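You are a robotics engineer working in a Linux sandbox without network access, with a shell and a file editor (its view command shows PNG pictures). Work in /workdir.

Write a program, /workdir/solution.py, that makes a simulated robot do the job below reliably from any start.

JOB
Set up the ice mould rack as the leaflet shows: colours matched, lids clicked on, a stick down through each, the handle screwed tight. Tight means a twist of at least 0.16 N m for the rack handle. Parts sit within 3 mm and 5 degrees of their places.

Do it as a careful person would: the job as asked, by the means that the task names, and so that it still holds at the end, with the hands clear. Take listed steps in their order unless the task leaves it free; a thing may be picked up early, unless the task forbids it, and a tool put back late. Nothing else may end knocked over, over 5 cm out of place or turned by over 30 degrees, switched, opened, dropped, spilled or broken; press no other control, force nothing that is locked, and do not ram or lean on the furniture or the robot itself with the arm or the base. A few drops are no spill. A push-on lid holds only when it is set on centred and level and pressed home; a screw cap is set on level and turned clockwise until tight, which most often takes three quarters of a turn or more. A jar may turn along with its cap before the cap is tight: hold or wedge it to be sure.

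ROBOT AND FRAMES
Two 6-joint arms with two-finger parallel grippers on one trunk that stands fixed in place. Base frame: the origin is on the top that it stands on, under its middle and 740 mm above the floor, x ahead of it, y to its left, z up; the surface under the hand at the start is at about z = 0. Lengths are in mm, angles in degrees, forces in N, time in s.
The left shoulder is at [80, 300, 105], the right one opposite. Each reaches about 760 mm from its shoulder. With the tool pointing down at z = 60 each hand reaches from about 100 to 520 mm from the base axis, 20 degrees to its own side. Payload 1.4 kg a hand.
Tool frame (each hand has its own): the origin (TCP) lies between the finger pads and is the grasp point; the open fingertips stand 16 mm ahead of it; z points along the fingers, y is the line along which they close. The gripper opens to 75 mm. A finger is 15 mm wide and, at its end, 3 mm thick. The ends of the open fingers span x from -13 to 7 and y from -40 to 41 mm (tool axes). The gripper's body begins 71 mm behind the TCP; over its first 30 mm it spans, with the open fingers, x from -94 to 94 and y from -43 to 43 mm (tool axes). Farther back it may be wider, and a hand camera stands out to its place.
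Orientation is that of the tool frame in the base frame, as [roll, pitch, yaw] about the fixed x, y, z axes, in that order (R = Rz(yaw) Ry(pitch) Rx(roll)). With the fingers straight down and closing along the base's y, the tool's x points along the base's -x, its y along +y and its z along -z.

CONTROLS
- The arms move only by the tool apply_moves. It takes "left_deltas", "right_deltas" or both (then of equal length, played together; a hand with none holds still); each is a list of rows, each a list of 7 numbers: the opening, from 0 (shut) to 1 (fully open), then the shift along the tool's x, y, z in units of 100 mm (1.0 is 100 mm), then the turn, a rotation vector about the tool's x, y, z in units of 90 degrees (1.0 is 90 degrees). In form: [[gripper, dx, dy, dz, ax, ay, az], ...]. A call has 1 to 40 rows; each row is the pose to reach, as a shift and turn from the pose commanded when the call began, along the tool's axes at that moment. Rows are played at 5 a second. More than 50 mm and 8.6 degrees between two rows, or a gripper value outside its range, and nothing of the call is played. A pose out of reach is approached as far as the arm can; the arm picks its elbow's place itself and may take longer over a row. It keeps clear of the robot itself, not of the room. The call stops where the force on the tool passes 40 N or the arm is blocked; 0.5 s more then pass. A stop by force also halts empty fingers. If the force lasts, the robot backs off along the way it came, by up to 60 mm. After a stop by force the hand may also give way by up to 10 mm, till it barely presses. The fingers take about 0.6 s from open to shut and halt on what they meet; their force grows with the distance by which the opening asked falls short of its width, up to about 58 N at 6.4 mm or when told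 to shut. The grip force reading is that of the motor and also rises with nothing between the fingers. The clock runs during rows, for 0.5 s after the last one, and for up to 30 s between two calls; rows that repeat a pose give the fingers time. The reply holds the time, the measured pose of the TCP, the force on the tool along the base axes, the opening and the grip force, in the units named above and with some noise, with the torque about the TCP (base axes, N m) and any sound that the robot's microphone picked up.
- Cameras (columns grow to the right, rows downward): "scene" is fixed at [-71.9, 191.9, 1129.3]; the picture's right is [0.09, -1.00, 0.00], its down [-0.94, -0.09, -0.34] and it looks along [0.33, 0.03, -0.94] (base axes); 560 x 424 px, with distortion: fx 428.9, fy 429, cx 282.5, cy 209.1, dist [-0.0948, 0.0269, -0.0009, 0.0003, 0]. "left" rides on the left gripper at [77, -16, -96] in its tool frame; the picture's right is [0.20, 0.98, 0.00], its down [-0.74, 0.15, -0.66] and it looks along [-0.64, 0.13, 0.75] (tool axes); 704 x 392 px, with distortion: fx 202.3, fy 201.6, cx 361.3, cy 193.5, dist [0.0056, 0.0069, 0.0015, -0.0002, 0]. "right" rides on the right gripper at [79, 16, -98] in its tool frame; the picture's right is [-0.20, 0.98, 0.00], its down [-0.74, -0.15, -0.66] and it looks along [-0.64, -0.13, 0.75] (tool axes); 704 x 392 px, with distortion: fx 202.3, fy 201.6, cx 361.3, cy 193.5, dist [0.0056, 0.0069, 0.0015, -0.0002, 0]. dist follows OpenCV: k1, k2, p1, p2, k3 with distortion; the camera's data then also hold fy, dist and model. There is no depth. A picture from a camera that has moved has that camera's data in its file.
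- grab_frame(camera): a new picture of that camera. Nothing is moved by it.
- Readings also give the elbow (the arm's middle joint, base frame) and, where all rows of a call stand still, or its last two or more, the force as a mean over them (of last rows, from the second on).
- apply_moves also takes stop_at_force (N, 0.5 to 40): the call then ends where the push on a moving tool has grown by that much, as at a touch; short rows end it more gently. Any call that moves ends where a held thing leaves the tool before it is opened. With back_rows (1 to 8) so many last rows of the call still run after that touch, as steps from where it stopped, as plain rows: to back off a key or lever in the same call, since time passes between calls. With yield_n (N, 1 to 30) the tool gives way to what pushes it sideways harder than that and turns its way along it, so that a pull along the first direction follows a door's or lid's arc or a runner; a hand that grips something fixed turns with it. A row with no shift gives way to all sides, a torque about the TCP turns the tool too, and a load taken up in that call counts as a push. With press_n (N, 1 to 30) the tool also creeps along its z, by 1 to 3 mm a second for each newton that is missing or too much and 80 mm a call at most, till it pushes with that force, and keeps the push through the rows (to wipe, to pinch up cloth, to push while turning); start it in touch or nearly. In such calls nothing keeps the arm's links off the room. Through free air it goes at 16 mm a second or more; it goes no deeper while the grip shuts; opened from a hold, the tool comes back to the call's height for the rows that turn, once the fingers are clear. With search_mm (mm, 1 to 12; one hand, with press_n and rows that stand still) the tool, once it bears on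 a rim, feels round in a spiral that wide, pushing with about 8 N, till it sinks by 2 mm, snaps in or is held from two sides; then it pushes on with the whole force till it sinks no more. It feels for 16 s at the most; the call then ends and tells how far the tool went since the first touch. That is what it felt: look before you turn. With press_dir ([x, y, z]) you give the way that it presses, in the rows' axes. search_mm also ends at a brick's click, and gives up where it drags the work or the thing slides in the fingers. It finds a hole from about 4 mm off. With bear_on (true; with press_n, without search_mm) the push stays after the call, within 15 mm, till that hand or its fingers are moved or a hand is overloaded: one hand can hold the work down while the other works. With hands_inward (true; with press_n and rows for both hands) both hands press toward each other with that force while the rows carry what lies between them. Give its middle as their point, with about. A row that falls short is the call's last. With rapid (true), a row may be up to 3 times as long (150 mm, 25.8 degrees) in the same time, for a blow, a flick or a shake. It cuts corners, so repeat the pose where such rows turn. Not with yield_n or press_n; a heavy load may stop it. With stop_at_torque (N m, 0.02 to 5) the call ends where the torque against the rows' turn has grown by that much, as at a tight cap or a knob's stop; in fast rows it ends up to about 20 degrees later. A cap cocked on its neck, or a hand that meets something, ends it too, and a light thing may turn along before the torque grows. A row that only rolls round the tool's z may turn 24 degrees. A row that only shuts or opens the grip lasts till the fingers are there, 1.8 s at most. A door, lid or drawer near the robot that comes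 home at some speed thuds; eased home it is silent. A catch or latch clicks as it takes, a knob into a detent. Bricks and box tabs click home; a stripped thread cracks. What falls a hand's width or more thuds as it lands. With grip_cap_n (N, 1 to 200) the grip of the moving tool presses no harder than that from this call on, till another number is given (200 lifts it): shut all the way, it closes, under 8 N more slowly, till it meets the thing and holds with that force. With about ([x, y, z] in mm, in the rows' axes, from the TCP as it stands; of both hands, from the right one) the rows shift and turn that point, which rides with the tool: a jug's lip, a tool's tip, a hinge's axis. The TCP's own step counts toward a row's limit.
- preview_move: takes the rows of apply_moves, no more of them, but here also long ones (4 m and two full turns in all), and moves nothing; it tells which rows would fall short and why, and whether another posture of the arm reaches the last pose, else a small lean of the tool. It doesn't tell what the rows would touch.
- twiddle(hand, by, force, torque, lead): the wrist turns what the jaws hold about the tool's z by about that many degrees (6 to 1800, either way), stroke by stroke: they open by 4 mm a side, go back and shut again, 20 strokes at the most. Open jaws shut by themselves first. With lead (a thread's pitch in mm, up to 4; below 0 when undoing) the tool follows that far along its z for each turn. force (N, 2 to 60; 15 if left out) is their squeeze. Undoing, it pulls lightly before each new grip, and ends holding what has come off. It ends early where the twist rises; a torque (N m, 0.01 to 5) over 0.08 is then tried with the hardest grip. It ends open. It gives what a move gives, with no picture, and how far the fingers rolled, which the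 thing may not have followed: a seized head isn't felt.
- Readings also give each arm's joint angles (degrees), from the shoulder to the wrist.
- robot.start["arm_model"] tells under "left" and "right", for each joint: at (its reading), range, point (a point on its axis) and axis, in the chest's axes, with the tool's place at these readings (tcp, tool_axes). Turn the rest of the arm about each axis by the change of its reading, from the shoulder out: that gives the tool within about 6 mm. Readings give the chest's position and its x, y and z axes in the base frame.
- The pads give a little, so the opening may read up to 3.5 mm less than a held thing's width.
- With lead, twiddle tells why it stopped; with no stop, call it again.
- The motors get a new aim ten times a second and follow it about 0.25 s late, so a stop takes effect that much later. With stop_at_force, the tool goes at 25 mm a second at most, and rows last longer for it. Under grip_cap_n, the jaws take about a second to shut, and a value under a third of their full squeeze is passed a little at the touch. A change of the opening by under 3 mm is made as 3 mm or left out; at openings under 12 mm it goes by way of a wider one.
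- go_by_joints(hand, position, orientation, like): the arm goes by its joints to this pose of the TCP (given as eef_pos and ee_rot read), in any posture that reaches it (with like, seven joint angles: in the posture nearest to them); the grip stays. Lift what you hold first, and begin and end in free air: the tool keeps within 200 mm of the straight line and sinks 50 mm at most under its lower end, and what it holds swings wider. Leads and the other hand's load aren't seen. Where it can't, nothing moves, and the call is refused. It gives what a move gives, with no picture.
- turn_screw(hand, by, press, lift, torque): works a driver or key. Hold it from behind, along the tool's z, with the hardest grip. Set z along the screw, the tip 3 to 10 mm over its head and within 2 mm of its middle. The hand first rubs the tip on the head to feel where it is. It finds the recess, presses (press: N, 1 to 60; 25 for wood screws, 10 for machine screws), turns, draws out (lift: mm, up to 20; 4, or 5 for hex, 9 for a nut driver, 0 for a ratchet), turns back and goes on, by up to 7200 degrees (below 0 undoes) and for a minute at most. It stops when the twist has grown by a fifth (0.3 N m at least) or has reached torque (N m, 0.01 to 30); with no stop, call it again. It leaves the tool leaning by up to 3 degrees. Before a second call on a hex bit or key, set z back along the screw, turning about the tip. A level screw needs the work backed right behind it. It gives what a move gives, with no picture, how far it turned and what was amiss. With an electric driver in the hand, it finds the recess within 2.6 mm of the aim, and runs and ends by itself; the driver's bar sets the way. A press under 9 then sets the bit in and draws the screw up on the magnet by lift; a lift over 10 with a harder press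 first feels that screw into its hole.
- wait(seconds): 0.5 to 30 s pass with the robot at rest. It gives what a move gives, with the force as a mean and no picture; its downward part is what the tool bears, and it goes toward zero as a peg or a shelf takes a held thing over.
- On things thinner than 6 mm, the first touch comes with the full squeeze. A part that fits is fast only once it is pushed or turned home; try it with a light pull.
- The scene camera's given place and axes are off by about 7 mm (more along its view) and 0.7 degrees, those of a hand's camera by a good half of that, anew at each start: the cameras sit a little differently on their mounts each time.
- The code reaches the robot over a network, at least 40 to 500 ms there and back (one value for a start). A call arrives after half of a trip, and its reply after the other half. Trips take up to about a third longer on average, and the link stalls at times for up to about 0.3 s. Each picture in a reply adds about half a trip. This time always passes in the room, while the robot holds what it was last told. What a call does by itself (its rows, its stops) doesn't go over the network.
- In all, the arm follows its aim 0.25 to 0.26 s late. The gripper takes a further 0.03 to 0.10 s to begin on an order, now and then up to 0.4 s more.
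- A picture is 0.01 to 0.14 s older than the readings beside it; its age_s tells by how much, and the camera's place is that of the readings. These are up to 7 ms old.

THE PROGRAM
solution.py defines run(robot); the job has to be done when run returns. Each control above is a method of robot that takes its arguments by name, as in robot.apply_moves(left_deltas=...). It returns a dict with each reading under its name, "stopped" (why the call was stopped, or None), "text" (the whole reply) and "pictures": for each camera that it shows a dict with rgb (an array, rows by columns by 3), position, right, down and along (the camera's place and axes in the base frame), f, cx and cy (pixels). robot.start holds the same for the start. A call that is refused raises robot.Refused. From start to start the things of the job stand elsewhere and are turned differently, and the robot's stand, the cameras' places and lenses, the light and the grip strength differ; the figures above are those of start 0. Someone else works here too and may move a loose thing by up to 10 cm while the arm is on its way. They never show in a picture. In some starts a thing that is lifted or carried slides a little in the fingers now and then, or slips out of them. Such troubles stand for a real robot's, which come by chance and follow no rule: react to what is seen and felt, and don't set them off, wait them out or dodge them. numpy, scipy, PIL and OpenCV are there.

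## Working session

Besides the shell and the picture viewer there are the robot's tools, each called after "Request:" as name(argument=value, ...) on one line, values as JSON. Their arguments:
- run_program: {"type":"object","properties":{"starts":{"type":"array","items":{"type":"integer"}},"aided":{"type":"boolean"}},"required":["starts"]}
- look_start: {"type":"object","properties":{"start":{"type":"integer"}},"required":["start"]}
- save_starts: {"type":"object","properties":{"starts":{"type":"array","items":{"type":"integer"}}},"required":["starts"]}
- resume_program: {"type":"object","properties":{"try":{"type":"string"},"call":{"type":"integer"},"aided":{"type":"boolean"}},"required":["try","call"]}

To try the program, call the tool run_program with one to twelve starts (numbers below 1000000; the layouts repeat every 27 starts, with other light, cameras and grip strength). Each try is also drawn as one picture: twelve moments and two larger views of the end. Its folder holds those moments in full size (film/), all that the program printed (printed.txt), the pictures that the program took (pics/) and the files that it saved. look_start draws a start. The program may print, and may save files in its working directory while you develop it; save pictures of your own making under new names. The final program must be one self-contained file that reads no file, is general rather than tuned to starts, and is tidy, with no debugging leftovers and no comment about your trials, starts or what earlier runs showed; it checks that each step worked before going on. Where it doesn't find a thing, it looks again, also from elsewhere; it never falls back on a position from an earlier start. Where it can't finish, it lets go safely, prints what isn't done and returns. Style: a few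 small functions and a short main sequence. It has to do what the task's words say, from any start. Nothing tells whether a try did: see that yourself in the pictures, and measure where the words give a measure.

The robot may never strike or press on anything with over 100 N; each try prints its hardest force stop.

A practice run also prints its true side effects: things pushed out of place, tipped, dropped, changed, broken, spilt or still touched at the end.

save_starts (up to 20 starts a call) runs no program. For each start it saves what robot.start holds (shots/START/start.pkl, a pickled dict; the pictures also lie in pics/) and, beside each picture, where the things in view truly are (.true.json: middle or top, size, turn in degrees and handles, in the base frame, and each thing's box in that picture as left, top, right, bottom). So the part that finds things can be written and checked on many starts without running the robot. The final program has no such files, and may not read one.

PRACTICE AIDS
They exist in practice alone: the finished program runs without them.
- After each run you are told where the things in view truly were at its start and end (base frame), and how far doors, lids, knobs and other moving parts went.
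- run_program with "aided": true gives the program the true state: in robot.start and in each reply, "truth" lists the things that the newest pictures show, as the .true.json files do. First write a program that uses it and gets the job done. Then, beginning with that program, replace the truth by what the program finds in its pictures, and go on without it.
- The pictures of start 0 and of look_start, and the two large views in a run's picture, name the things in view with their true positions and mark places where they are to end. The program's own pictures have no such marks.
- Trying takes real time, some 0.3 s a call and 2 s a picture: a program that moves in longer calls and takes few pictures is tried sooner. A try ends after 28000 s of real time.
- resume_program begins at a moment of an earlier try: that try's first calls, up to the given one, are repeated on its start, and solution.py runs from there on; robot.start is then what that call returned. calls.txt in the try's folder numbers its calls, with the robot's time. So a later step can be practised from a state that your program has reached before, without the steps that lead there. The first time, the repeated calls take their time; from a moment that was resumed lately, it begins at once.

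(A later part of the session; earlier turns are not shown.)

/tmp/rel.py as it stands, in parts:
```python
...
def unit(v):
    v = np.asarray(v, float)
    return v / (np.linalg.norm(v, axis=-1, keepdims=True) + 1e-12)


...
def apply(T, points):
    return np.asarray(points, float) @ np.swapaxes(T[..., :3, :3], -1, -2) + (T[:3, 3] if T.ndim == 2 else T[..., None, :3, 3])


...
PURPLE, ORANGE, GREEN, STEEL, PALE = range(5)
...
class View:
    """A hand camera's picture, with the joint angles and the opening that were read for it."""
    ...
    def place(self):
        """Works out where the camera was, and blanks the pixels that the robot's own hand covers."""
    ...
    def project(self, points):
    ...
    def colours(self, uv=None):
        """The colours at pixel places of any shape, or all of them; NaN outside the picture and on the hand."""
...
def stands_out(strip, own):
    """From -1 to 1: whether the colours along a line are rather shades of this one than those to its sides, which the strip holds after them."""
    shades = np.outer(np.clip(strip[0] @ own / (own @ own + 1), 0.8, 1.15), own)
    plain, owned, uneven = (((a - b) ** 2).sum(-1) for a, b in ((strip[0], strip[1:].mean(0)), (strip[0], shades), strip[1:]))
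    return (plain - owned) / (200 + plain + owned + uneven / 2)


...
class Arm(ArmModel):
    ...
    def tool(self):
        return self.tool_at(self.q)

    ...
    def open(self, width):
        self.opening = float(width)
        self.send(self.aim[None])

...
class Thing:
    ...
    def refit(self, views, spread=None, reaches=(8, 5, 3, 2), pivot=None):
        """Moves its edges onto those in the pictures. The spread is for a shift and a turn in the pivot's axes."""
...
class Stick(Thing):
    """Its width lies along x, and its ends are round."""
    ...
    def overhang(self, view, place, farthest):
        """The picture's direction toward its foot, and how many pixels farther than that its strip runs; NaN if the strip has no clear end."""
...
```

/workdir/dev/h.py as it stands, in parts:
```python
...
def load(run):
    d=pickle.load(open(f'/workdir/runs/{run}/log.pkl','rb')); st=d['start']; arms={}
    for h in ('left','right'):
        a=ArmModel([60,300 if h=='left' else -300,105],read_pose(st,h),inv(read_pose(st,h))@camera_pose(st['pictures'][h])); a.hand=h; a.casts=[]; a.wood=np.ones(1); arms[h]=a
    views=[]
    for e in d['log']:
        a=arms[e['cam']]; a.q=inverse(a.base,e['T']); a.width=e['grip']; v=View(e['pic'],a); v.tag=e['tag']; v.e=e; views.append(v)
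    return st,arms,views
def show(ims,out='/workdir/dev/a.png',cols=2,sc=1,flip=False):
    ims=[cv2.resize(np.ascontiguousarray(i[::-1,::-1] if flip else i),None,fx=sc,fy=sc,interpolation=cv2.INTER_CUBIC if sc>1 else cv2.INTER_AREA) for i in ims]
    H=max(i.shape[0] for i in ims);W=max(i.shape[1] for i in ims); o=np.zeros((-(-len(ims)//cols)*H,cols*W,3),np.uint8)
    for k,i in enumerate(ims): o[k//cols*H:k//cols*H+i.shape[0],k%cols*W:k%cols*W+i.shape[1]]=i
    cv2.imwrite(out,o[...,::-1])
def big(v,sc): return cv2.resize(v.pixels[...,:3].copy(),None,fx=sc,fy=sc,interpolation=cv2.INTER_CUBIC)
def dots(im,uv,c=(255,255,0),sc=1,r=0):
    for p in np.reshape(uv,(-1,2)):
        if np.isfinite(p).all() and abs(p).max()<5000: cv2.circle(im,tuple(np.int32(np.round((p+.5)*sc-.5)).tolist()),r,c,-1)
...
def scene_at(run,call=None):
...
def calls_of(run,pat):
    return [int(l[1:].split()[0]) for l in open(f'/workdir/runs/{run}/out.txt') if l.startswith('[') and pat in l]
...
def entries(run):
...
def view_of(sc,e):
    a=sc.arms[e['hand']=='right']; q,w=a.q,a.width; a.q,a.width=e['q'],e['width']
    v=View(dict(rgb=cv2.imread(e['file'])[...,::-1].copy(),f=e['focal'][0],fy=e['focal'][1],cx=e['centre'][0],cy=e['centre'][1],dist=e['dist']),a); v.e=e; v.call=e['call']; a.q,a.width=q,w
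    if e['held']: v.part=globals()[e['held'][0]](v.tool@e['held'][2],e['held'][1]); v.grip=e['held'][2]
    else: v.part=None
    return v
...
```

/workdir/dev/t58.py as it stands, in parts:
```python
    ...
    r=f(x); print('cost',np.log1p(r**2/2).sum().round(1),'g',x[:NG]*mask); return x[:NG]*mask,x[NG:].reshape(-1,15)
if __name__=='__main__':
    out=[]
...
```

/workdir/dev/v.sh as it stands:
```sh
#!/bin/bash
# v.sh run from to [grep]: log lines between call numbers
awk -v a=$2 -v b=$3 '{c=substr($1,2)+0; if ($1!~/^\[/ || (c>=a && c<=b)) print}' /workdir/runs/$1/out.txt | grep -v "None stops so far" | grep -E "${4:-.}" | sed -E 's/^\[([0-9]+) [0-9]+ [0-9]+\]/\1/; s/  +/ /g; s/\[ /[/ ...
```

View /workdir/dev/a.png

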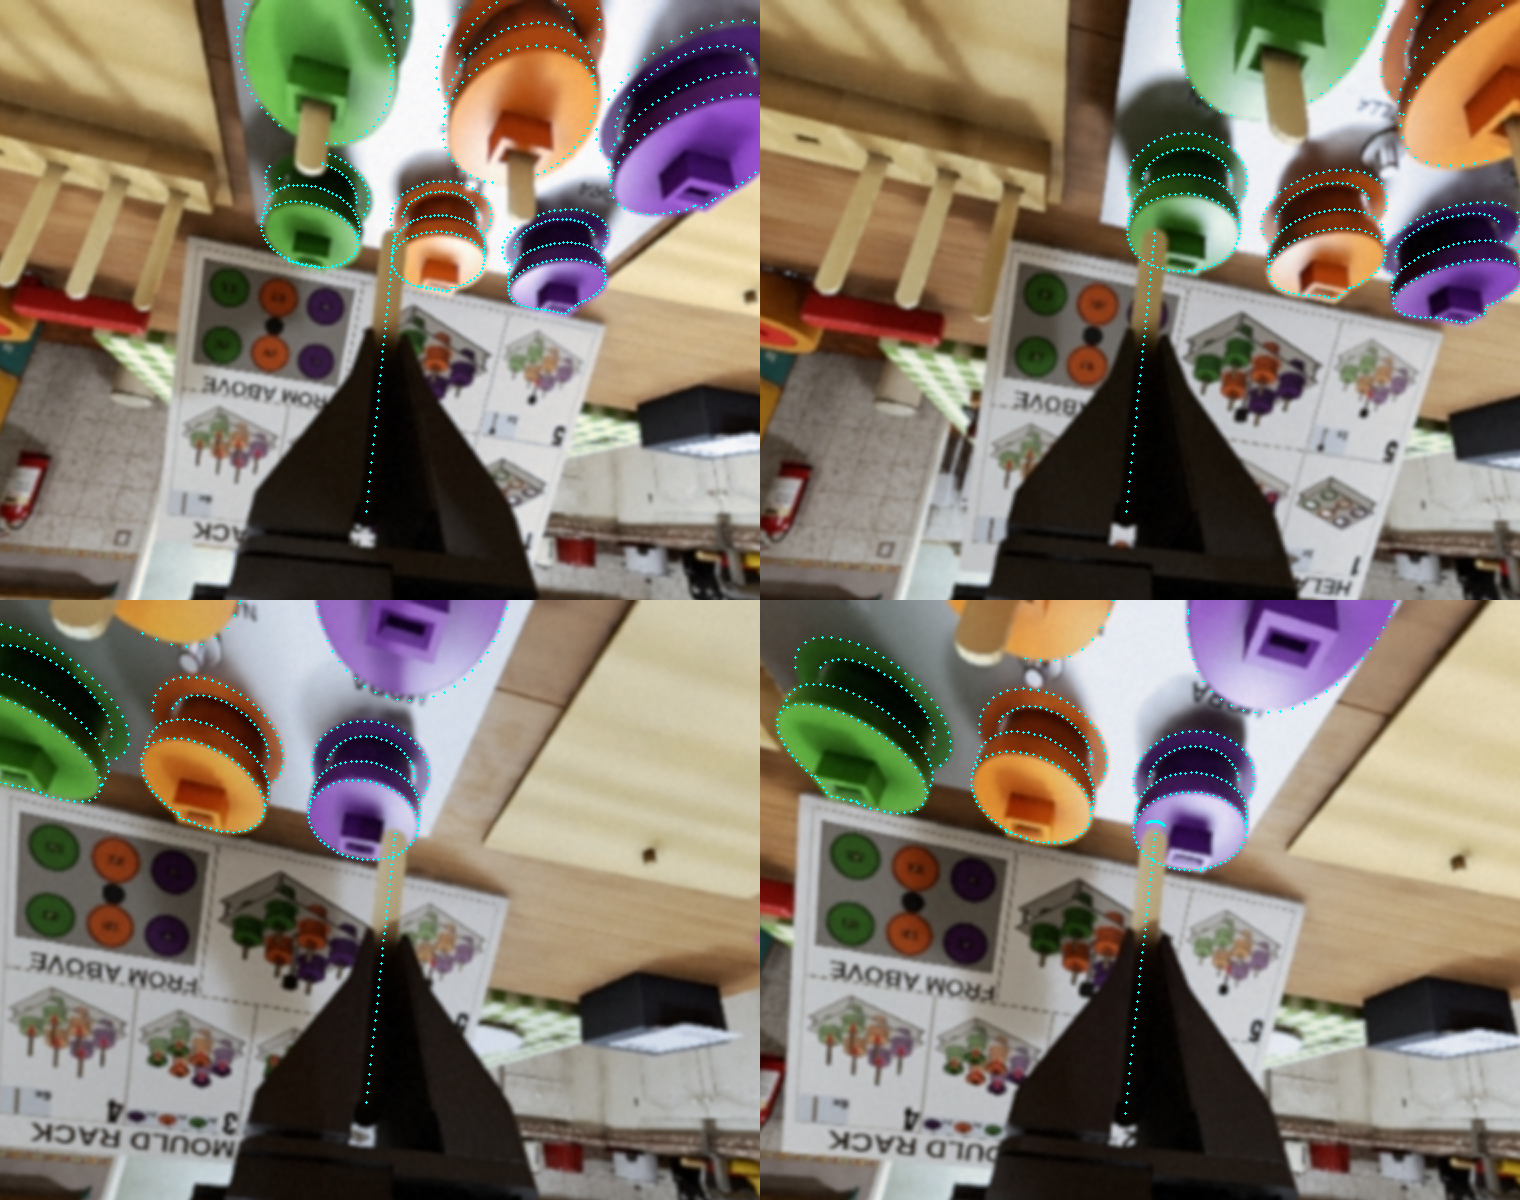

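```bash
cd /workdir/dev; for s in 144 145 146 147 148 149 150 151 152 153 154 155; do echo -n "$s "; grep -E "^\[[0-9 ]+\] left \[" ../runs/037_start$s/out.txt | sed -E 's/^\[[0-9 ]+\] //; s/  +/ /g'; done;  W=110 ./v.sh 037_start151 575 743 "in hand|landed|deliver|rack near|touch" | awk '/deliver/{printf "\n"} {printf "%s | ", $0}' | sed -E 's/(rack near|in hand) //g' | cut -c1-260
```

```text
144 left [ 0. -0.4 0.2 1. 0.8 3.6 0. -0. 0.4 -0.6 -0.4 -4.1 -0.1 0.1 0.2]
145 left [-0. -0.5 -0. -1.5 2.6 -2.6 -0. 0. 0.2 -0.1 0.4 3.5 -0.2 0.2 0.1]
146 left [ 0. -0.3 -0. 1.6 1.2 2.1 0. -0. 0.5 -0.4 0.2 2.4 -0.2 0.1 0.2]
147 left [ 0. -0. -0.1 3.2 -0.5 1.6 0. -0. 0.7 -1.4 3.1 0.2 -0.1 -0.2 -0. ]
148 left [ 0. -0.4 -0.3 -2.6 -2.4 2. -0. -0. 0.6 -0.5 -2.7 -0.4 0. 0. 0.1]
149 left [ 0. 0.2 0.5 4.3 -0.4 1.8 0. -0. -1. -2. 2.4 -7.3 0. -0.2 0. ]
150 left [-0. 0. -0.1 -1.3 -0.6 -1.6 0. 0. 0.9 -2.8 -0.7 -5. 0.1 -0.1 0. ]
151 left [ 0. -0.3 -0.3 -4.3 -1.8 0.8 -0. 0. 0.9 -3.5 0.8 -5.7 -0.2 -0. 0.2]
152 left [-0. -0.2 0.1 1. -0.8 1.6 0. -0. 0.9 2.6 -0.2 2.7 0.1 -0.2 -0.3]
153 left [-0. -0.3 -0.2 1. -0.1 0. 0. 0. 0.6 1. 0.7 2.4 -0.2 -0.2 -0.3]
154 left [ 0. -0.3 -0. 1.9 -1.3 -0.4 0. -0. 0.9 -3.4 1.9 -7.6 0.2 0.1 0.3]
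155 left [ 0. -0.1 -0.1 1.5 -0.2 3.6 0. -0. 1.1 2.8 -1.3 1.2 -0.2 0.3 0.2]
577 [-0. -0. 0. -0.1 0.2 0. ] 1.00 | 
577 deliver stick 0 [3.7 -10.3 115.4 49.3 -0.3 2.2] | 579 [0.6 0.4 0. -0. -0. 0.2] 0.76 | 579 [2.9 -0.4 0.5 0.4 4.1 -0. ] 1.00 | 593 [-0.1 -0.1 0. -0.1 0.2 0. ] 1.00 | 
593 deliver stick 0 [3.8 -13.3 118.9 44.6 -0.2 2.1] | 595 [-1.1 0.4 0. 0. -0. 0.1] 0.78 | 595 [-0. -0. 0. 0.1 -0.2 -0. ] 1.00 | 609 [-0. -0. 0. -0.2 0.2 0. ] 1.00 | 
609 deliver stick 0 [3.9 -13.6 119.2 44.5 -0.3 2.2] | 611 [0.3 0.3 0. 0. -0. 0.1] 0.77 | 611 [0. 0. -0. 0.2 -0.3 -0. ] 1.00 | 626 [0. 0. -0. -0.1 0.1 0. ] 1.00 | 
626 deliver stick 0 [3.7 -13.4 118.9 44.7 -0.1 2.1] | 628 [-0. 0.4 0. -0. -0. 0.1] 0.75 | 628 [0. 0. -0. -0.1 0.1 0. ] 1.00 | 642 [-0.1 -0.1 0. -0.1 0.2 0. ] 1.00 | 
642 deliver stick 0 [3.9 -13.6 119.2 44.4 -0.4 2.2] | 644 [0.5 0.6 0. -0. -0. 0.1] 0.78 | 644 [0. 0. -0. 0.2 -0.2 -0. ] 1.00 | 658 [-0. -0. 0. -0.1 0.1 0. ] 1.00 | 
658 deliver stick 0 [3.9 -13.5 119.1 44.5 -0.3 2.1] | 660 [-0.1 -0. 0. -0. -0. -0.1] 0.73 | 660 [0. 0. -0. -0.1 0.1 0. ] 1.00 | 674 [-0.1 -0.1 0. -0.1 0.1 0. ] 1.00 | 
674 deliver stick 0 [3.9 -13.8 119.3 44.4 -0.5 2.2] | 676 [0.5 0.9 0. 0. -0. 0.1] 0.79 | 676 [-0.1 -0.1 0. 0. -0. -0. ] 1.00 | 690 [0. 0. -0. 0. -0. -0.] 1.00 | 
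690 deliver stick 0 [3.9 -13.7 119.2 44.4 -0.4 2.2] | 692 [-0.1 0.6 -0. 0. -0. 0.1] 0.71 | 692 [0.1 0.1 -0. -0.1 0.2 0. ] 1.00 | 707 [-0.1 -0.1 0. 0. -0. -0. ] 1.00 | 
707 deliver stick 0 [4. -13.7 119.4 44.3 -0.5 2.2] | 709 [-0.2 0.4 0. 0. -0. -0.1] 0.78 | 709 [-0. -0. 0. 0.1 -0.1 -0. ] 1.00 | 722 [-0. -0. 0. -0.2 0.2 0. ] 1.00 | 
722 deliver stick 0 [4. -13.9 119.5 44.2 -0.6 2.2] | 724 [0.1 0.4 0. -0. -0. 0.1] 0.76 | 724 [-0. -0. 0. -0.1 0.1 0. ] 1.00 | 739 touch down stick [0. 720. 8.] [-2.1 0.5 -0.5 -0.4 -0.1 0. ] [-0.4 1. 1.1] | 
```

```bash
cd /workdir/dev; for s in 144 145 146 147 148 149 150 151 152 153 155; do echo "$s slot scores: $(grep -E '\] slot' ../runs/037_start$s/out.txt | wc -l) : $(grep -E '\] slot' ../runs/037_start$s/out.txt | awk '{printf "%s ", $NF}') ; widths $(awk '/choose stick/{f=1} f&&/\] shut/{printf "%s ", $5; f=0}' ../runs/037_start$s/out.txt); rack near $(grep 'rack near' ../runs/037_start$s/out.txt | awk '{s+=$NF} END {printf "%.2f", s/NR}')"; done; W=130 ./v.sh 037_start148 500 590 "in hand|landed|deliver|rack near|touch|slot|shut" | awk '/deliver/{printf "\n"} {printf "%s | ", $0}' | sed -E 's/(rack near|in hand) //g' | cut -c1-280
```

```text
144 slot scores: 6 : 0.73 0.85 0.55 0.29 0.44 0.89  ; widths 1.40 1.00 1.00 9.10 1.00 1.40 ; rack near 0.83
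145 slot scores: 6 : 0.57 0.62 1.04 0.15 0.92 0.40  ; widths 1.40 1.40 1.40 1.40 1.40 1.30 ; rack near 0.84
146 slot scores: 6 : 0.50 0.54 0.76 0.66 0.69 0.82  ; widths 1.10 1.40 1.10 1.40 1.40 1.40 ; rack near 0.84
147 slot scores: 6 : 0.37 1.02 0.30 0.37 0.96 0.72  ; widths 1.40 1.40 1.40 1.40 1.40 1.40 ; rack near 0.73
148 slot scores: 11 : 0.74 0.77 0.88 1.60 0.42 0.36 0.32 0.48 0.46 0.81 0.82  ; widths 9.10 9.10 1.50 9.10 9.10 1.50 ; rack near 0.75
149 slot scores: 4 : 0.19 1.38 0.55 0.30  ; widths 1.30 1.30 1.50 1.50 0.00 ; rack near 0.79
150 slot scores: 7 : 0.56 0.42 0.74 0.63 0.45 0.24 1.33  ; widths 1.40 1.40 1.40 1.40 9.40 1.40 ; rack near 0.85
151 slot scores: 14 : 0.44 0.45 0.05 0.08 0.07 0.20 0.19 0.37 0.19 0.14 0.34 0.67 0.80 1.07  ; widths 9.30 1.50 9.30 ; rack near 0.78
152 slot scores: 0 :  ; widths ; rack near 0.87
153 slot scores: 6 : 0.55 0.89 0.53 0.07 0.43 0.68  ; widths 1.20 1.20 1.50 9.30 1.20 1.50 ; rack near 0.79
155 slot scores: 7 : 0.68 0.40 0.59 0.74 1.18 0.66 0.71  ; widths 1.20 1.20 9.00 1.60 1.60 9.40 ; rack near 0.82
508 shut 1.50 2 [-0.7 -1.5 -2.2 0.3 -0.2 0.1] [-1.5 -0.5 0.4] | 511 [-0.3 0.3 0.1 -0.4 -0.4 0. ] 1.00 | 
511 deliver stick 5 [67.9 34.7 58.9 57.9 10.4 -20.2] | 513 [-0.4 -0.7 -0. -0. 0. 0. ] 0.70 | 513 [-0.4 0.4 0.1 -0.4 -0.4 0. ] 1.00 | 513 slot [1. 0.2 25.6] 0.88 | 520 landed 96.21 -5.21 [3. 4.5 4. ] | 524 [-0.1 0.1 0. -0.2 -0.2 0. ] 1.00 | 
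524 deliver stick 5 [67.8 34.2 59. 58.8 9.7 -20.3] | 526 [0.3 -0.5 -0. -0. 0. -0.2] 0.72 | 526 [-0.4 -0.2 -0.1 0.3 -0.6 -0. ] 1.00 | 526 slot [1.4 0.2 25.7] 1.60 | 559 shut 9.10 10 [0. -0.8 -0.6 -0. 0.1 -0.1] [0.6 -1. 0.8] | 562 [-0.9 0.1 -0.1 -0.3 -1.9 0. ] 1.00 | 
562 deliver stick 1 [8. -34.9 121.5 69. -2. 5.4] | 564 [0.1 0.2 0. 0. 0. 0.3] 0.74 | 564 [0.2 -0.2 0.1 0. 0.9 0. ] 1.00 | 564 slot [0.8 -0.1 25.6] 0.42 | 
```

```bash
cd /workdir/dev; W=90 ./v.sh 037_start151 579 660 "fed|slot" | awk '/slot/{printf "\n"} {printf "%s | ", $0}' | sed -E 's/ [0-9]+ fed [0-9.]+//g' | cut -c1-420; echo; echo 148; W=90 ./v.sh 037_start148 562 680 "fed|slot|landed|in hand|slid|shut" | awk '/slot/{printf "\n"} {printf "%s | ", $0}' | sed -E 's/ [0-9]+ fed [0-9.]+//g' | cut -c1-520
```

```text
579 slot [0.2 0. 25.6] 0.07 | [1. 0.3 101.9] [1.5 1.2 2.1] | [-0.6 0.7 96. ] [1.3 -0.4 1. ] | [-0. 0.1 90. ] [-0.2 0.5 0.7] | [-0.6 -0.2 86.1] [1.5 -0.3 1.8] | [-0.4 -0.8 81.5] [2. 1.5 1.1] | [-0.4 -0.5 76.7] [2.6 0.2 0.9] | [1.9 -0.7 76.6] [0.9 0.6 3.7] | 
595 slot [0.1 -0.3 25.6] 0.20 | [0. -0.6 101.2] [0.4 1.3 0.8] | [0.5 0.9 96.7] [1. -0.1 1.1] | [0.5 0.2 91.7] [1.3 0.3 1. ] | [0.2 0.3 86.4] [2.3 1.4 1.9] | [-0. -0. 81.8] [0.3 1. 1.6] | [-0.4 -0.2 76.9] [0.9 0.3 0.1] | [2.6 -0.3 76.5] [0.2 0.4 4.2] | 
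611 slot [0.2 -0. 25.7] 0.19 | [-0.2 0.2 101.4] [2.5 0.5 2. ] | [-1.2 -0.8 95. ] [0.2 -0.9 0.6] | [-0. 0.2 89.1] [0.5 0.1 1.1] | [0.6 0.4 86. ] [2.8 -1.2 1.8] | [0.7 -0.3 80.6] [-0.4 0.4 1.1] | [3.3 0.4 77. ] [1.3 0.3 3.3] | [3.5 0.1 76.6] [1.6 -0.1 4.5] | 
628 slot [-0. -0. 25.7] 0.37 | [-0. -0.1 102.6] [1.8 -0.6 1. ] | [-0.6 0.2 96.5] [0.7 0. 2. ] | [0.5 0.4 89.7] [2.4 1.6 2.5] | [0.5 1.3 86.3] [1.5 -0.3 1.2] | [0.5 1.3 81.1] [1.4 0.6 0.7] | [0.6 0.4 76.9] [1.7 0.8 1.6] | [4.4 0.8 76.6] [-0.3 0.7 3.9] | 
644 slot [0.2 0.1 25.8] 0.19 | [-1.1 -0.3 100.5] [1.5 -0.2 1.8] | [0.8 0.5 95.7] [0. -1. 1.9] | [0.7 -0.9 89.1] [0.3 0.2 2.1] | [0. 0.6 85.8] [1.4 -0.3 1.2] | [0.6 0.1 80.9] [2. -0.1 1.8] | [1.2 0.1 76.8] [1.8 0.6 1.1] | [4.3 0.5 76.5] [-0.7 -0.8 1.8] | 
660 slot [-0.1 -0.1 25.8] 0.14 | 

148
562 in hand [-0.9 0.1 -0.1 -0.3 -1.9 0. ] 1.00 | 564 in hand [0.2 -0.2 0.1 0. 0.9 0. ] 1.00 | 
564 slot [0.8 -0.1 25.6] 0.42 | [0.1 -0.2 102.2] [0.6 0.4 1.7] | [0.5 -0.8 97.2] [0.7 -0.4 1.6] | [0.6 1.8 92.6] [0.1 0.5 0.7] | [-0. 0.2 86. ] [-1.4 -0.3 1.6] | [0.6 0.5 82.9] [0.6 0.9 2.1] | [-0.3 0.6 77.5] [0.6 0.5 1.8] | [-0.6 -0.1 70.5] [-0.3 0.3 0.8] | 577 slid 0.80 | 581 slid 0.00 | 597 shut 9.10 10 [0.1 -0.9 -0. -0. -0.1 0.1] [0.4 -0.7 -0.5] | 601 in hand [0. 0. -0. 0.2 -0.2 -0. ] 1.00 | 603 in hand [-0.2 -0.1 0. -0.1 0.2 0. ] 1.00 | 
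603 slot [0.9 -0.3 25.6] 0.36 | [-0.5 -0.5 101.1] [0.5 -1. 1.4] | [0.2 0.7 96.5] [0. -0.4 0.1] | [1.8 -0.1 93.5] [-0.1 0.2 5.9] | [1.8 -0.7 93.5] [-0.5 1.2 5.3] | 609 landed 93.52 -2.52 [-0.5 1.2 5.3] | 613 in hand [0.2 0.1 -0. 0.1 -0.1 -0. ] 1.00 | 615 in hand [-0.9 -0. -0.1 -0.2 -1.9 0. ] 1.00 | 
615 slot [0.8 -0.6 25.8] 0.32 | [-1. -0.6 101.7] [1. -0.4 3.5] | [-1.2 1.4 97.1] [0.4 -0.8 2. ] | [0.3 -1.7 91.6] [0.7 1.4 2.1] | [1.2 -0.5 91.7] [-0.9 0.3 5.1] | 621 landed 91.68 -0.68 [-0.9 0.3 5.1] | 626 in hand [0. 0. -0. -0.1 0.2 0. ] 1.00 | 628 in hand [-0.1 -0.1 0. -0. 0. 0. ] 1.00 | 
628 slot [1. -0.4 25.9] 0.48 | [1.2 0.4 102.4] [0.3 0.4 1.2] | [0.6 -0.3 97. ] [0.6 0.8 1.5] | [-0.3 -0. 91.7] [1.3 0.7 1. ] | [-0.3 -0.4 91.1] [0. 0.5 4.3] | 636 landed 91.06 -0.06 [0. 0.5 4.3] | 640 in hand [0.1 0.1 -0. 0. -0. -0. ] 1.00 | 642 in hand [-0.2 -0.1 0. 0. -0.1 0. ] 1.00 | 
642 slot [0.8 -0.5 26. ] 0.46 | [-0.4 0.5 102.6] [0.6 0.3 2. ] | [-0.4 -0. 97.8] [0.9 0.5 1.2] | [-0.3 0.6 92.6] [1.9 -0.1 1.9] | [1.4 -0.9 90.7] [-0.2 -0.3 7.1] | 648 landed 90.69 0.31 [-0.2 -0.3 7.1] | 653 in hand [0.1 0.1 -0. -0.2 0.3 0. ] 1.00 | 655 in hand [-0.1 -0.1 0. -0. 0. 0. ] 1.00 | 
655 slot [0.9 -0.4 26.1] 0.81 | [0.9 -0.2 102.2] [0.1 -0.6 2.3] | [-0. 0.5 96.5] [0.4 -1.4 1.5] | [0.4 -0.4 91.1] [-0.8 0.1 0.2] | [1.9 -1.3 88. ] [1.2 1. 0.7] | [0.8 0.1 81.6] [0.1 0.2 2. ] | [1.5 -0.9 76. ] [1.1 -0.2 1.4] | [0.8 -0.4 71.1] [-0.4 0. 1.5] | 668 slid 0.00 | 
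```

```bash
cd /workdir/dev; cat > t105.py <<'E'
from h import *
D=[]
for run in sorted(os.path.basename(r) for r in glob.glob('/workdir/runs/037_start*')+glob.glob('/workdir/runs/035_start*')):
    try: E=[e for e in entries(run) if e['held'] and e['held'][0]=='Stick']
    except Exception: continue
    if not E: continue
    sc=scene_at(run,E[0]['call']); miss=calls_of(run,'did not go in'); shut=calls_of(run,'] shut')
    for e in E:
        v=view_of(sc,e); pick=max(c for c in shut if c<e['call']); n=len([c for c in miss if pick<c<e['call']])
        if n>2: continue
        d={k:x for k,x in v.__dict__.items() if k not in('arm','part','e')}; D.append((run,e['call'],pick,n,d))
pickle.dump(D,open('sticks2.pkl','wb')); print(len(D))
E
python3 t105.py; cat > t106.py <<'E'
from h import *
D=pickle.load(open('sticks2.pkl','rb'))
def mk(d):
    v=View.__new__(View); v.__dict__.update(d); return v
wide=int(sys.argv[1]); ims=[]; ends={}
for r,c,pick,n,d in D:
    v=mk(d)
    if (v.width>6)!=wide: continue
    st=Stick(v.tool@v.grip,PALE); st.refit([v],[0.01,.5,.01,.7,.01,.3],(8,5),v.tool); down,end=st.overhang(v,st.place,20)
    o=v.project(st.place[:3,3]); tip=o+down*end; ends.setdefault((r,pick,n),[]).append(tip@down)
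    s=3; im=big(v,s); dots(im,o,(255,0,0),s,2); dots(im,tip,(0,0,255),s,2)
    if not np.isfinite(o).all(): continue
    x=int(np.clip(o[0]-20,0,660)); y=int(np.clip(o[1]-25,0,320)); im=im[y*s:(y+65)*s,x*s:(x+40)*s].copy(); cv2.putText(im,f'{r[-3:]} {c} {n}',(2,12),0,.45,(255,255,255),1); ims.append(im)
P=[e for e in ends.values() if len(e)==2]
print(len(ims),'pairs',len(P),'both',sum(np.isfinite(e).all() for e in P),'none',sum(np.isnan(e).all() for e in P),'differ',sum(abs(e[0]-e[1])>2 for e in P))
k=int(sys.argv[2]); show(ims[k:k+72],cols=12)
E
python3 t106.py 0 0; python3 t106.py 1 0
```

```text
274
228 pairs 114 both 57 none 11 differ 11
46 pairs 23 both 2 none 11 differ 0
```

View /workdir/dev/a.png

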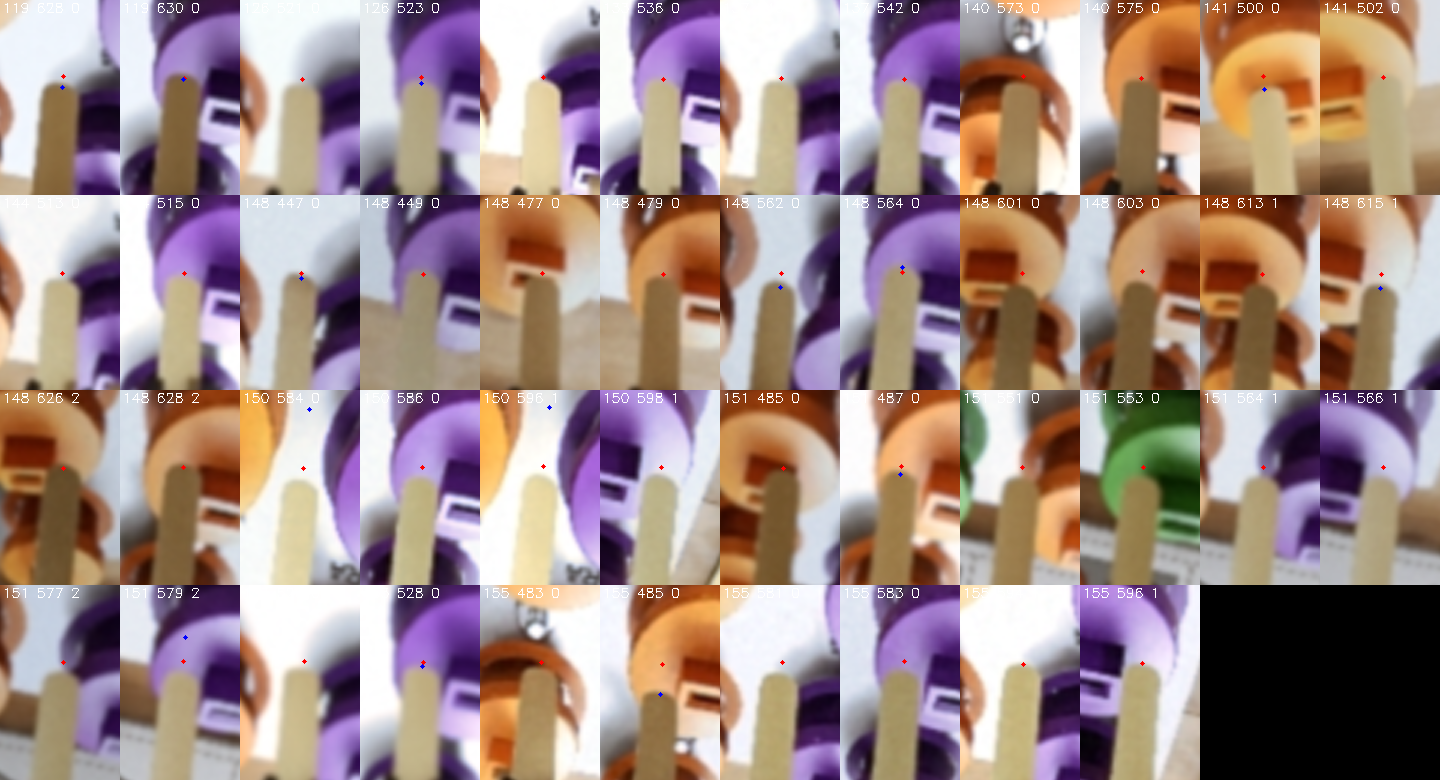

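```bash
cd /workdir/dev; cat > t107.py <<'E'
from h import *
D=pickle.load(open('sticks2.pkl','rb'))
def mk(d):
    v=View.__new__(View); v.__dict__.update(d); return v
S=[]
for r,c,pick,n,d in D:
    v=mk(d); st=Stick(v.tool@v.grip,PALE); st.refit([v],[0.01,.5,.01,.7,.01,.3],(8,5,3),v.tool)
    uv,normal,half=st.strip(v,st.place); down,beyond=unit(uv[0]-uv[3]),np.arange(-45,50,0.5)
    foot=((v.project(apply(st.place,st.foot))-uv[0])@down).max()
    strip=v.colours(uv[0]+np.outer(beyond+foot,down)+np.outer((0,-1,1),(half[0]+2.2)*normal[0])[:,None])
    S.append(dict(key=(r,pick,n),c=c,strip=strip,half=half[0,0],base=(uv[0]+foot*down),down=down,wide=v.width>6))
pickle.dump(S,open('strips.pkl','wb'))
E
python3 t107.py; cat > t108.py <<'E'
from h import *
S=pickle.load(open('strips.pkl','rb')); B=np.arange(-45,50,0.5)
print(np.percentile([s['half'] for s in S if not s['wide']],[5,25,50,75,95]),np.percentile([s['half'] for s in S if s['wide']],[5,50,95]))
def old(strip,half): return stands_out(strip,np.median(strip[0,:20],0))
def make(cap,amin,base,un,n=20,lo=.8,hi=1.15):
    def f(strip,half):
        mid,flank=strip[0],strip[1:].mean(0); own=np.median(mid[:n],0)
        a=np.linspace(np.clip(amin+(half-1.2)*.25,0,1),1,3)[:,None,None,None]; sh=np.linspace(lo,hi,8)[:,None,None]
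        owned=((mid-a*sh*own-(1-a)*flank)**2).sum(-1).min((0,1))
        plain=((mid-flank)**2).sum(-1); uneven=((strip[1]-strip[2])**2).sum(-1)
        plain=1/(1/(plain+1)+1/cap)
        return (plain-owned)/(base+plain+owned+un*uneven)
    return f
def ends(f,far,margin=1):
    out={}
    for s in S:
        seen=np.isfinite(s['strip']).all((0,2))&(B<far); e=np.nan
        if seen[B<-8].any():
            b=B[seen]; total=f(s['strip'][:,seen],s['half']).cumsum()-0.004*b**2; e=b[total.argmax()]+.25
            if not total.max()>total[abs(b-e)>3].max(initial=-9)+margin: e=np.nan
        out.setdefault((s['wide'],s['key']),[]).append((e,e+s['base']@s['down'],s['c']))
    return out
def rep(name,f,far=50):
    o=ends(f,far); t=name
    for w in (False,True):
        P=np.array([e for k,e in o.items() if k[0]==w and len(e)==2])
        t+=f" | both {np.isfinite(P[...,0]).all(1).sum()} none {np.isnan(P[...,0]).all(1).sum()} differ {(abs(P[:,0,1]-P[:,1,1])>2).sum()} far {(abs(P[...,0])>7).sum()}"
    print(t)
if __name__=='__main__':
  rep('old',old); rep('old20',old,20)
  for cap in (300,800,3000):
    for amin in (1,.7,.5):
        for base,un in ((100,0),(100,.1)): rep(f'{cap} {amin} {base} {un}',make(cap,amin,base,un))
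E
python3 t108.py
```

```text
[2.03 2.17 2.25 2.33 2.42] [5.86 6.19 6.47]
old | both 60 none 9 differ 12 far 10 | both 2 none 14 differ 0 far 1
old20 | both 58 none 9 differ 10 far 8 | both 2 none 12 differ 0 far 3
300 1 100 0 | both 51 none 17 differ 20 far 30 | both 21 none 0 differ 3 far 2
300 1 100 0.1 | both 2 none 74 differ 0 far 5 | both 0 none 17 differ 0 far 1
300 0.7 100 0 | both 57 none 11 differ 25 far 24 | both 21 none 0 differ 3 far 2
300 0.7 100 0.1 | both 3 none 65 differ 1 far 4 | both 0 none 17 differ 0 far 1
300 0.5 100 0 | both 90 none 2 differ 23 far 19 | both 21 none 0 differ 3 far 2
300 0.5 100 0.1 | both 22 none 37 differ 6 far 7 | both 0 none 17 differ 0 far 1
800 1 100 0 | both 79 none 6 differ 27 far 19 | both 23 none 0 differ 2 far 2
800 1 100 0.1 | both 43 none 28 differ 11 far 8 | both 2 none 8 differ 0 far 1
800 0.7 100 0 | both 85 none 4 differ 20 far 16 | both 23 none 0 differ 2 far 2
800 0.7 100 0.1 | both 48 none 23 differ 11 far 7 | both 2 none 8 differ 0 far 1
800 0.5 100 0 | both 98 none 2 differ 21 far 10 | both 23 none 0 differ 2 far 2
800 0.5 100 0.1 | both 75 none 8 differ 11 far 8 | both 2 none 8 differ 0 far 1
3000 1 100 0 | both 87 none 3 differ 18 far 12 | both 20 none 0 differ 3 far 2
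3000 1 100 0.1 | both 76 none 9 differ 14 far 10 | both 9 none 1 differ 2 far 2
3000 0.7 100 0 | both 93 none 2 differ 15 far 10 | both 20 none 0 differ 3 far 2
3000 0.7 100 0.1 | both 80 none 9 differ 13 far 8 | both 9 none 1 differ 2 far 2
3000 0.5 100 0 | both 94 none 1 differ 19 far 12 | both 20 none 0 differ 3 far 2
3000 0.5 100 0.1 | both 81 none 4 differ 13 far 8 | both 9 none 1 differ 2 far 2
```

```bash
cd /workdir/dev; sed -i "s/(e,e+s\['base'\]@s\['down'\],s\['c'\])/(e,-(s['base']+e*s['down'])[1],s['c'])/" t108.py; cat > t109.py <<'E'
from t108 import *
rep('old',old)
for cap in (1000,2000,5000):
    for amin in (.8,.6):
        for base in (50,200): rep(f'{cap} {amin} {base}',make(cap,amin,base,0))
f=make(2000,.7,100,0); o=ends(f,50)
D=pickle.load(open('sticks2.pkl','rb')); ims=[]
for k,e in o.items():
    e=np.array(e)
    if len(e)==2 and (abs(e[0,1]-e[1,1])>2 or (abs(e[:,0])>7).any() or np.isnan(e[:,0]).all()):
        for end,_,c in e:
            i=[n for n,s in enumerate(S) if s['key']==k[1] and s['c']==c][0]; s=S[i]; v=View.__new__(View); v.__dict__.update(D[i][4])
            o_=s['base']; z=3; im=big(v,z); dots(im,o_+(4,0),(255,0,0),z,2); dots(im,o_+s['down']*end+(-4,0),(0,0,255),z,2)
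            x=int(np.clip(o_[0]-20,0,660)); y=int(np.clip(o_[1]-25,0,320)); im=im[y*z:(y+65)*z,x*z:(x+40)*z].copy(); cv2.putText(im,f'{k[1][0][-3:]} {c:.0f} {end:.0f}',(2,12),0,.45,(255,255,255),1); ims.append(im)
show(ims[:48],cols=12)
E
python3 t109.py
```

```text
[2.03 2.17 2.25 2.33 2.42] [5.86 6.19 6.47]
old | both 60 none 9 differ 5 far 10 | both 2 none 14 differ 0 far 1
1000 0.8 50 | both 86 none 7 differ 24 far 18 | both 23 none 0 differ 1 far 2
1000 0.8 200 | both 76 none 7 differ 16 far 14 | both 23 none 0 differ 1 far 2
1000 0.6 50 | both 93 none 2 differ 10 far 10 | both 23 none 0 differ 1 far 2
1000 0.6 200 | both 92 none 3 differ 9 far 10 | both 23 none 0 differ 1 far 2
2000 0.8 50 | both 86 none 3 differ 12 far 13 | both 22 none 0 differ 1 far 2
2000 0.8 200 | both 84 none 4 differ 10 far 13 | both 22 none 0 differ 1 far 2
2000 0.6 50 | both 96 none 1 differ 11 far 10 | both 22 none 0 differ 1 far 2
2000 0.6 200 | both 93 none 1 differ 9 far 10 | both 22 none 0 differ 1 far 2
5000 0.8 50 | both 98 none 2 differ 15 far 14 | both 19 none 0 differ 2 far 2
5000 0.8 200 | both 93 none 3 differ 12 far 13 | both 19 none 0 differ 2 far 2
5000 0.6 50 | both 92 none 0 differ 11 far 14 | both 19 none 0 differ 2 far 2
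5000 0.6 200 | both 92 none 0 differ 11 far 13 | both 19 none 0 differ 2 far 2
```

View /workdir/dev/a.png

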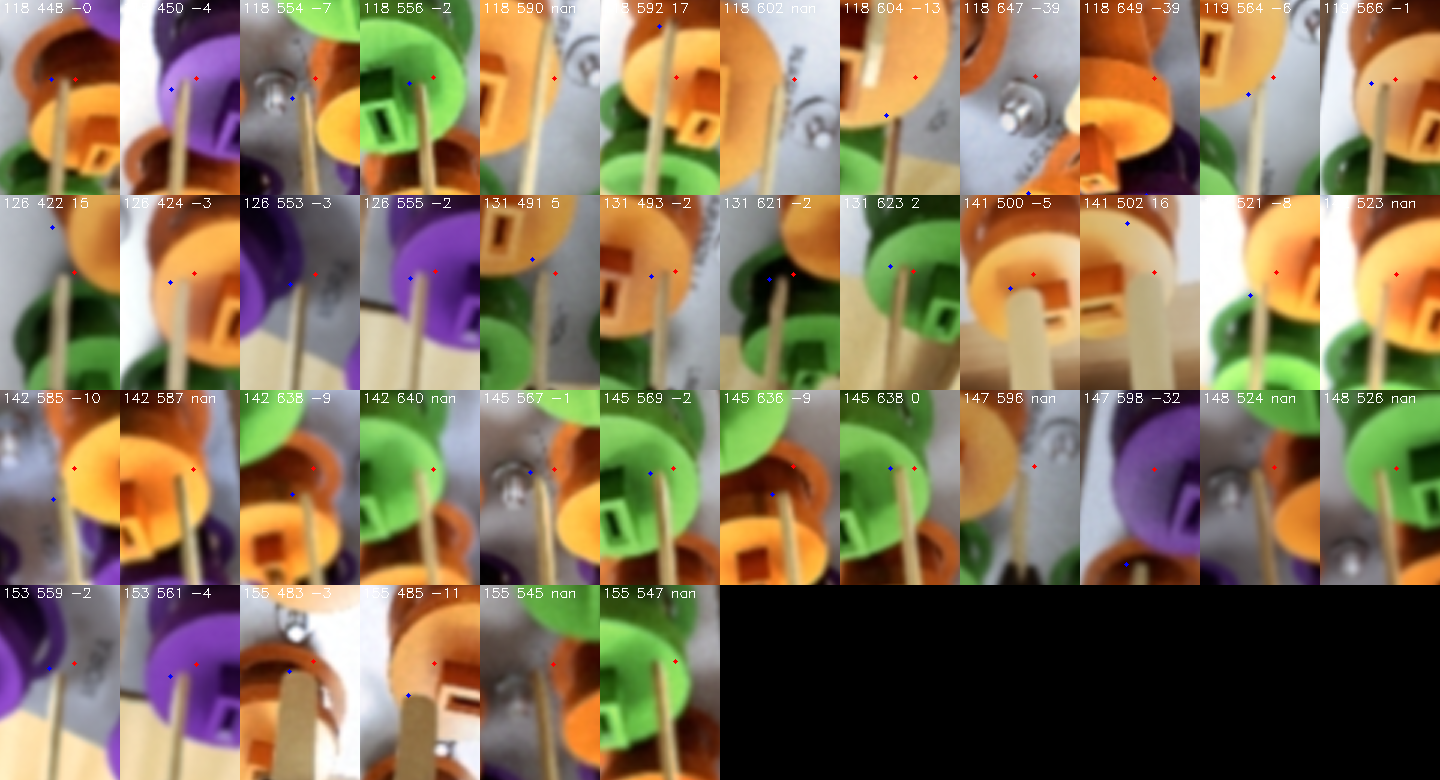

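```bash
cd /workdir/dev; echo 146; W=120 ./v.sh 037_start146 560 592 "choose|deliver|in hand|fed|shut" ; echo 149; W=200 ./v.sh 037_start149 0 330 "draw|haul|TROUBLE|relocated|rack \[[0-9]+\.[0-9] [0-9]{2}" | awk 'NR<4 || !/hauled/' | cut -c1-150; W=170 ./v.sh 037_start149 785 1017 "choose|check|holder|relocated|no way|hover|shut|swept" | head -32
```

```text
146
565 choose stick [340. -154.3 65. ] 0.01 right 9 3
568 choose stick [334.3 -154.2 65. ] 0.37 right 9 3
573 shut 1.40 2 [-0.8 0.2 -1. 0.1 0. -0.2] [-0.4 -0.2 1.1]
576 in hand [-0.4 0.4 0.1 -0.9 -1.1 0.1] 1.00
576 deliver stick 3 [74.8 37.3 53.4 56.8 7.5 -10.2]
578 in hand [-0.7 0.1 -0.1 -0.1 -0.9 0. ] 1.00
586 fed 100.50 [0. -1. 97.8] [-0.5 -2.6 -1.9]
587 fed 95.50 [-1.4 1. 96.9] [1.4 4.2 2.6]
588 fed 90.50 [0.6 0.6 96.5] [-0.3 3.6 3.9]
592 in hand [-0.1 0.1 0. -0.5 -0.6 0. ] 1.00
592 deliver stick None [82.2 -27.9 139.6 37.4 3.4 -4.3]
 deliver(scene, holding[0], None) if holding else advance(scene)
149
78 rack [288.6 101.8] 1.27 holder [393. -167.] 88.00
78 draw green mould [-40. -0.9 -0. ] [0.] left
85 hauled [28.3 -26.8 0.2 0. 0.3 -0.1] [2.9 -1.1 3.9]
109 drawn 7.30 [-6.5 0.9 -1.2 -0.4 -1.8 -0.2] [1.8 -1.4 -6. ]
234 relocated purple lid [322 -166 18] t2 0.98 | purple lid [472 -243 9] t2 0.96 | purple mould [621 -273 26] t93 0.52 | purple mould [424 549 30] t10
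280 TROUBLE the purple mould is not where it was
289 relocated purple lid [322 -166 18] t2 0.98 | purple lid [472 -243 9] t2 0.96 | purple mould [424 549 30] t105 0.35 | purple lid [316 558 16] t19 0
299 relocated purple lid [322 -166 18] t2 0.98 | purple lid [472 -243 9] t2 0.96 | purple mould [535 405 36] t1 0.53 | purple lid [474 -241 10] t1 0.9
299 TROUBLE there is no place to look from
812 check stick [337.8 -294.6 65. ] 1.09 0.47
819 check again stick [327.6 -296.4 65. ] 0.00 0
819 holder 0.57 [332.8 -204.9] 86 0.46 [335.1 -169.2] 87
819 relocated stick [322 -296 65] t0 0.00 | stick [326 -214 65] t0 0.00
821 check stick [322.9 -216.4 65. ] 0.76 0.53
821 choose stick [322.9 -216.4 65. ] 0.76 right 9 1
824 hover stick [0.4 4. 0. 1.2 0. -0. ] 1.00
829 shut 0.00 2 [-1.1 -0.8 -1.9 0. -0.2 -0.2] [1. 0.3 0.5]
833 check stick [320.3 -216.7 65. ] 1.55 0.17
840 check again stick [320.1 -215.6 65. ] 0.55 0
840 holder 0.91 [327.1 -205.3] 86 0.65 [325.7 -204.6] 86
840 relocated stick [316 -296 65] t0 0.00 | stick [322 -216 65] t1 0.00
840 no way
884 swept stick [316 -296 65] t0 0.00 | stick [322 -216 65] t1 0.00
884 no way
928 swept stick [316 -296 65] t0 0.00 | stick [322 -216 65] t1 0.00
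928 no way
972 swept stick [316 -296 65] t0 0.00 | stick [322 -216 65] t1 0.00
972 no way
1016 swept stick [316 -296 65] t0 0.00 | stick [322 -216 65] t1 0.00
```

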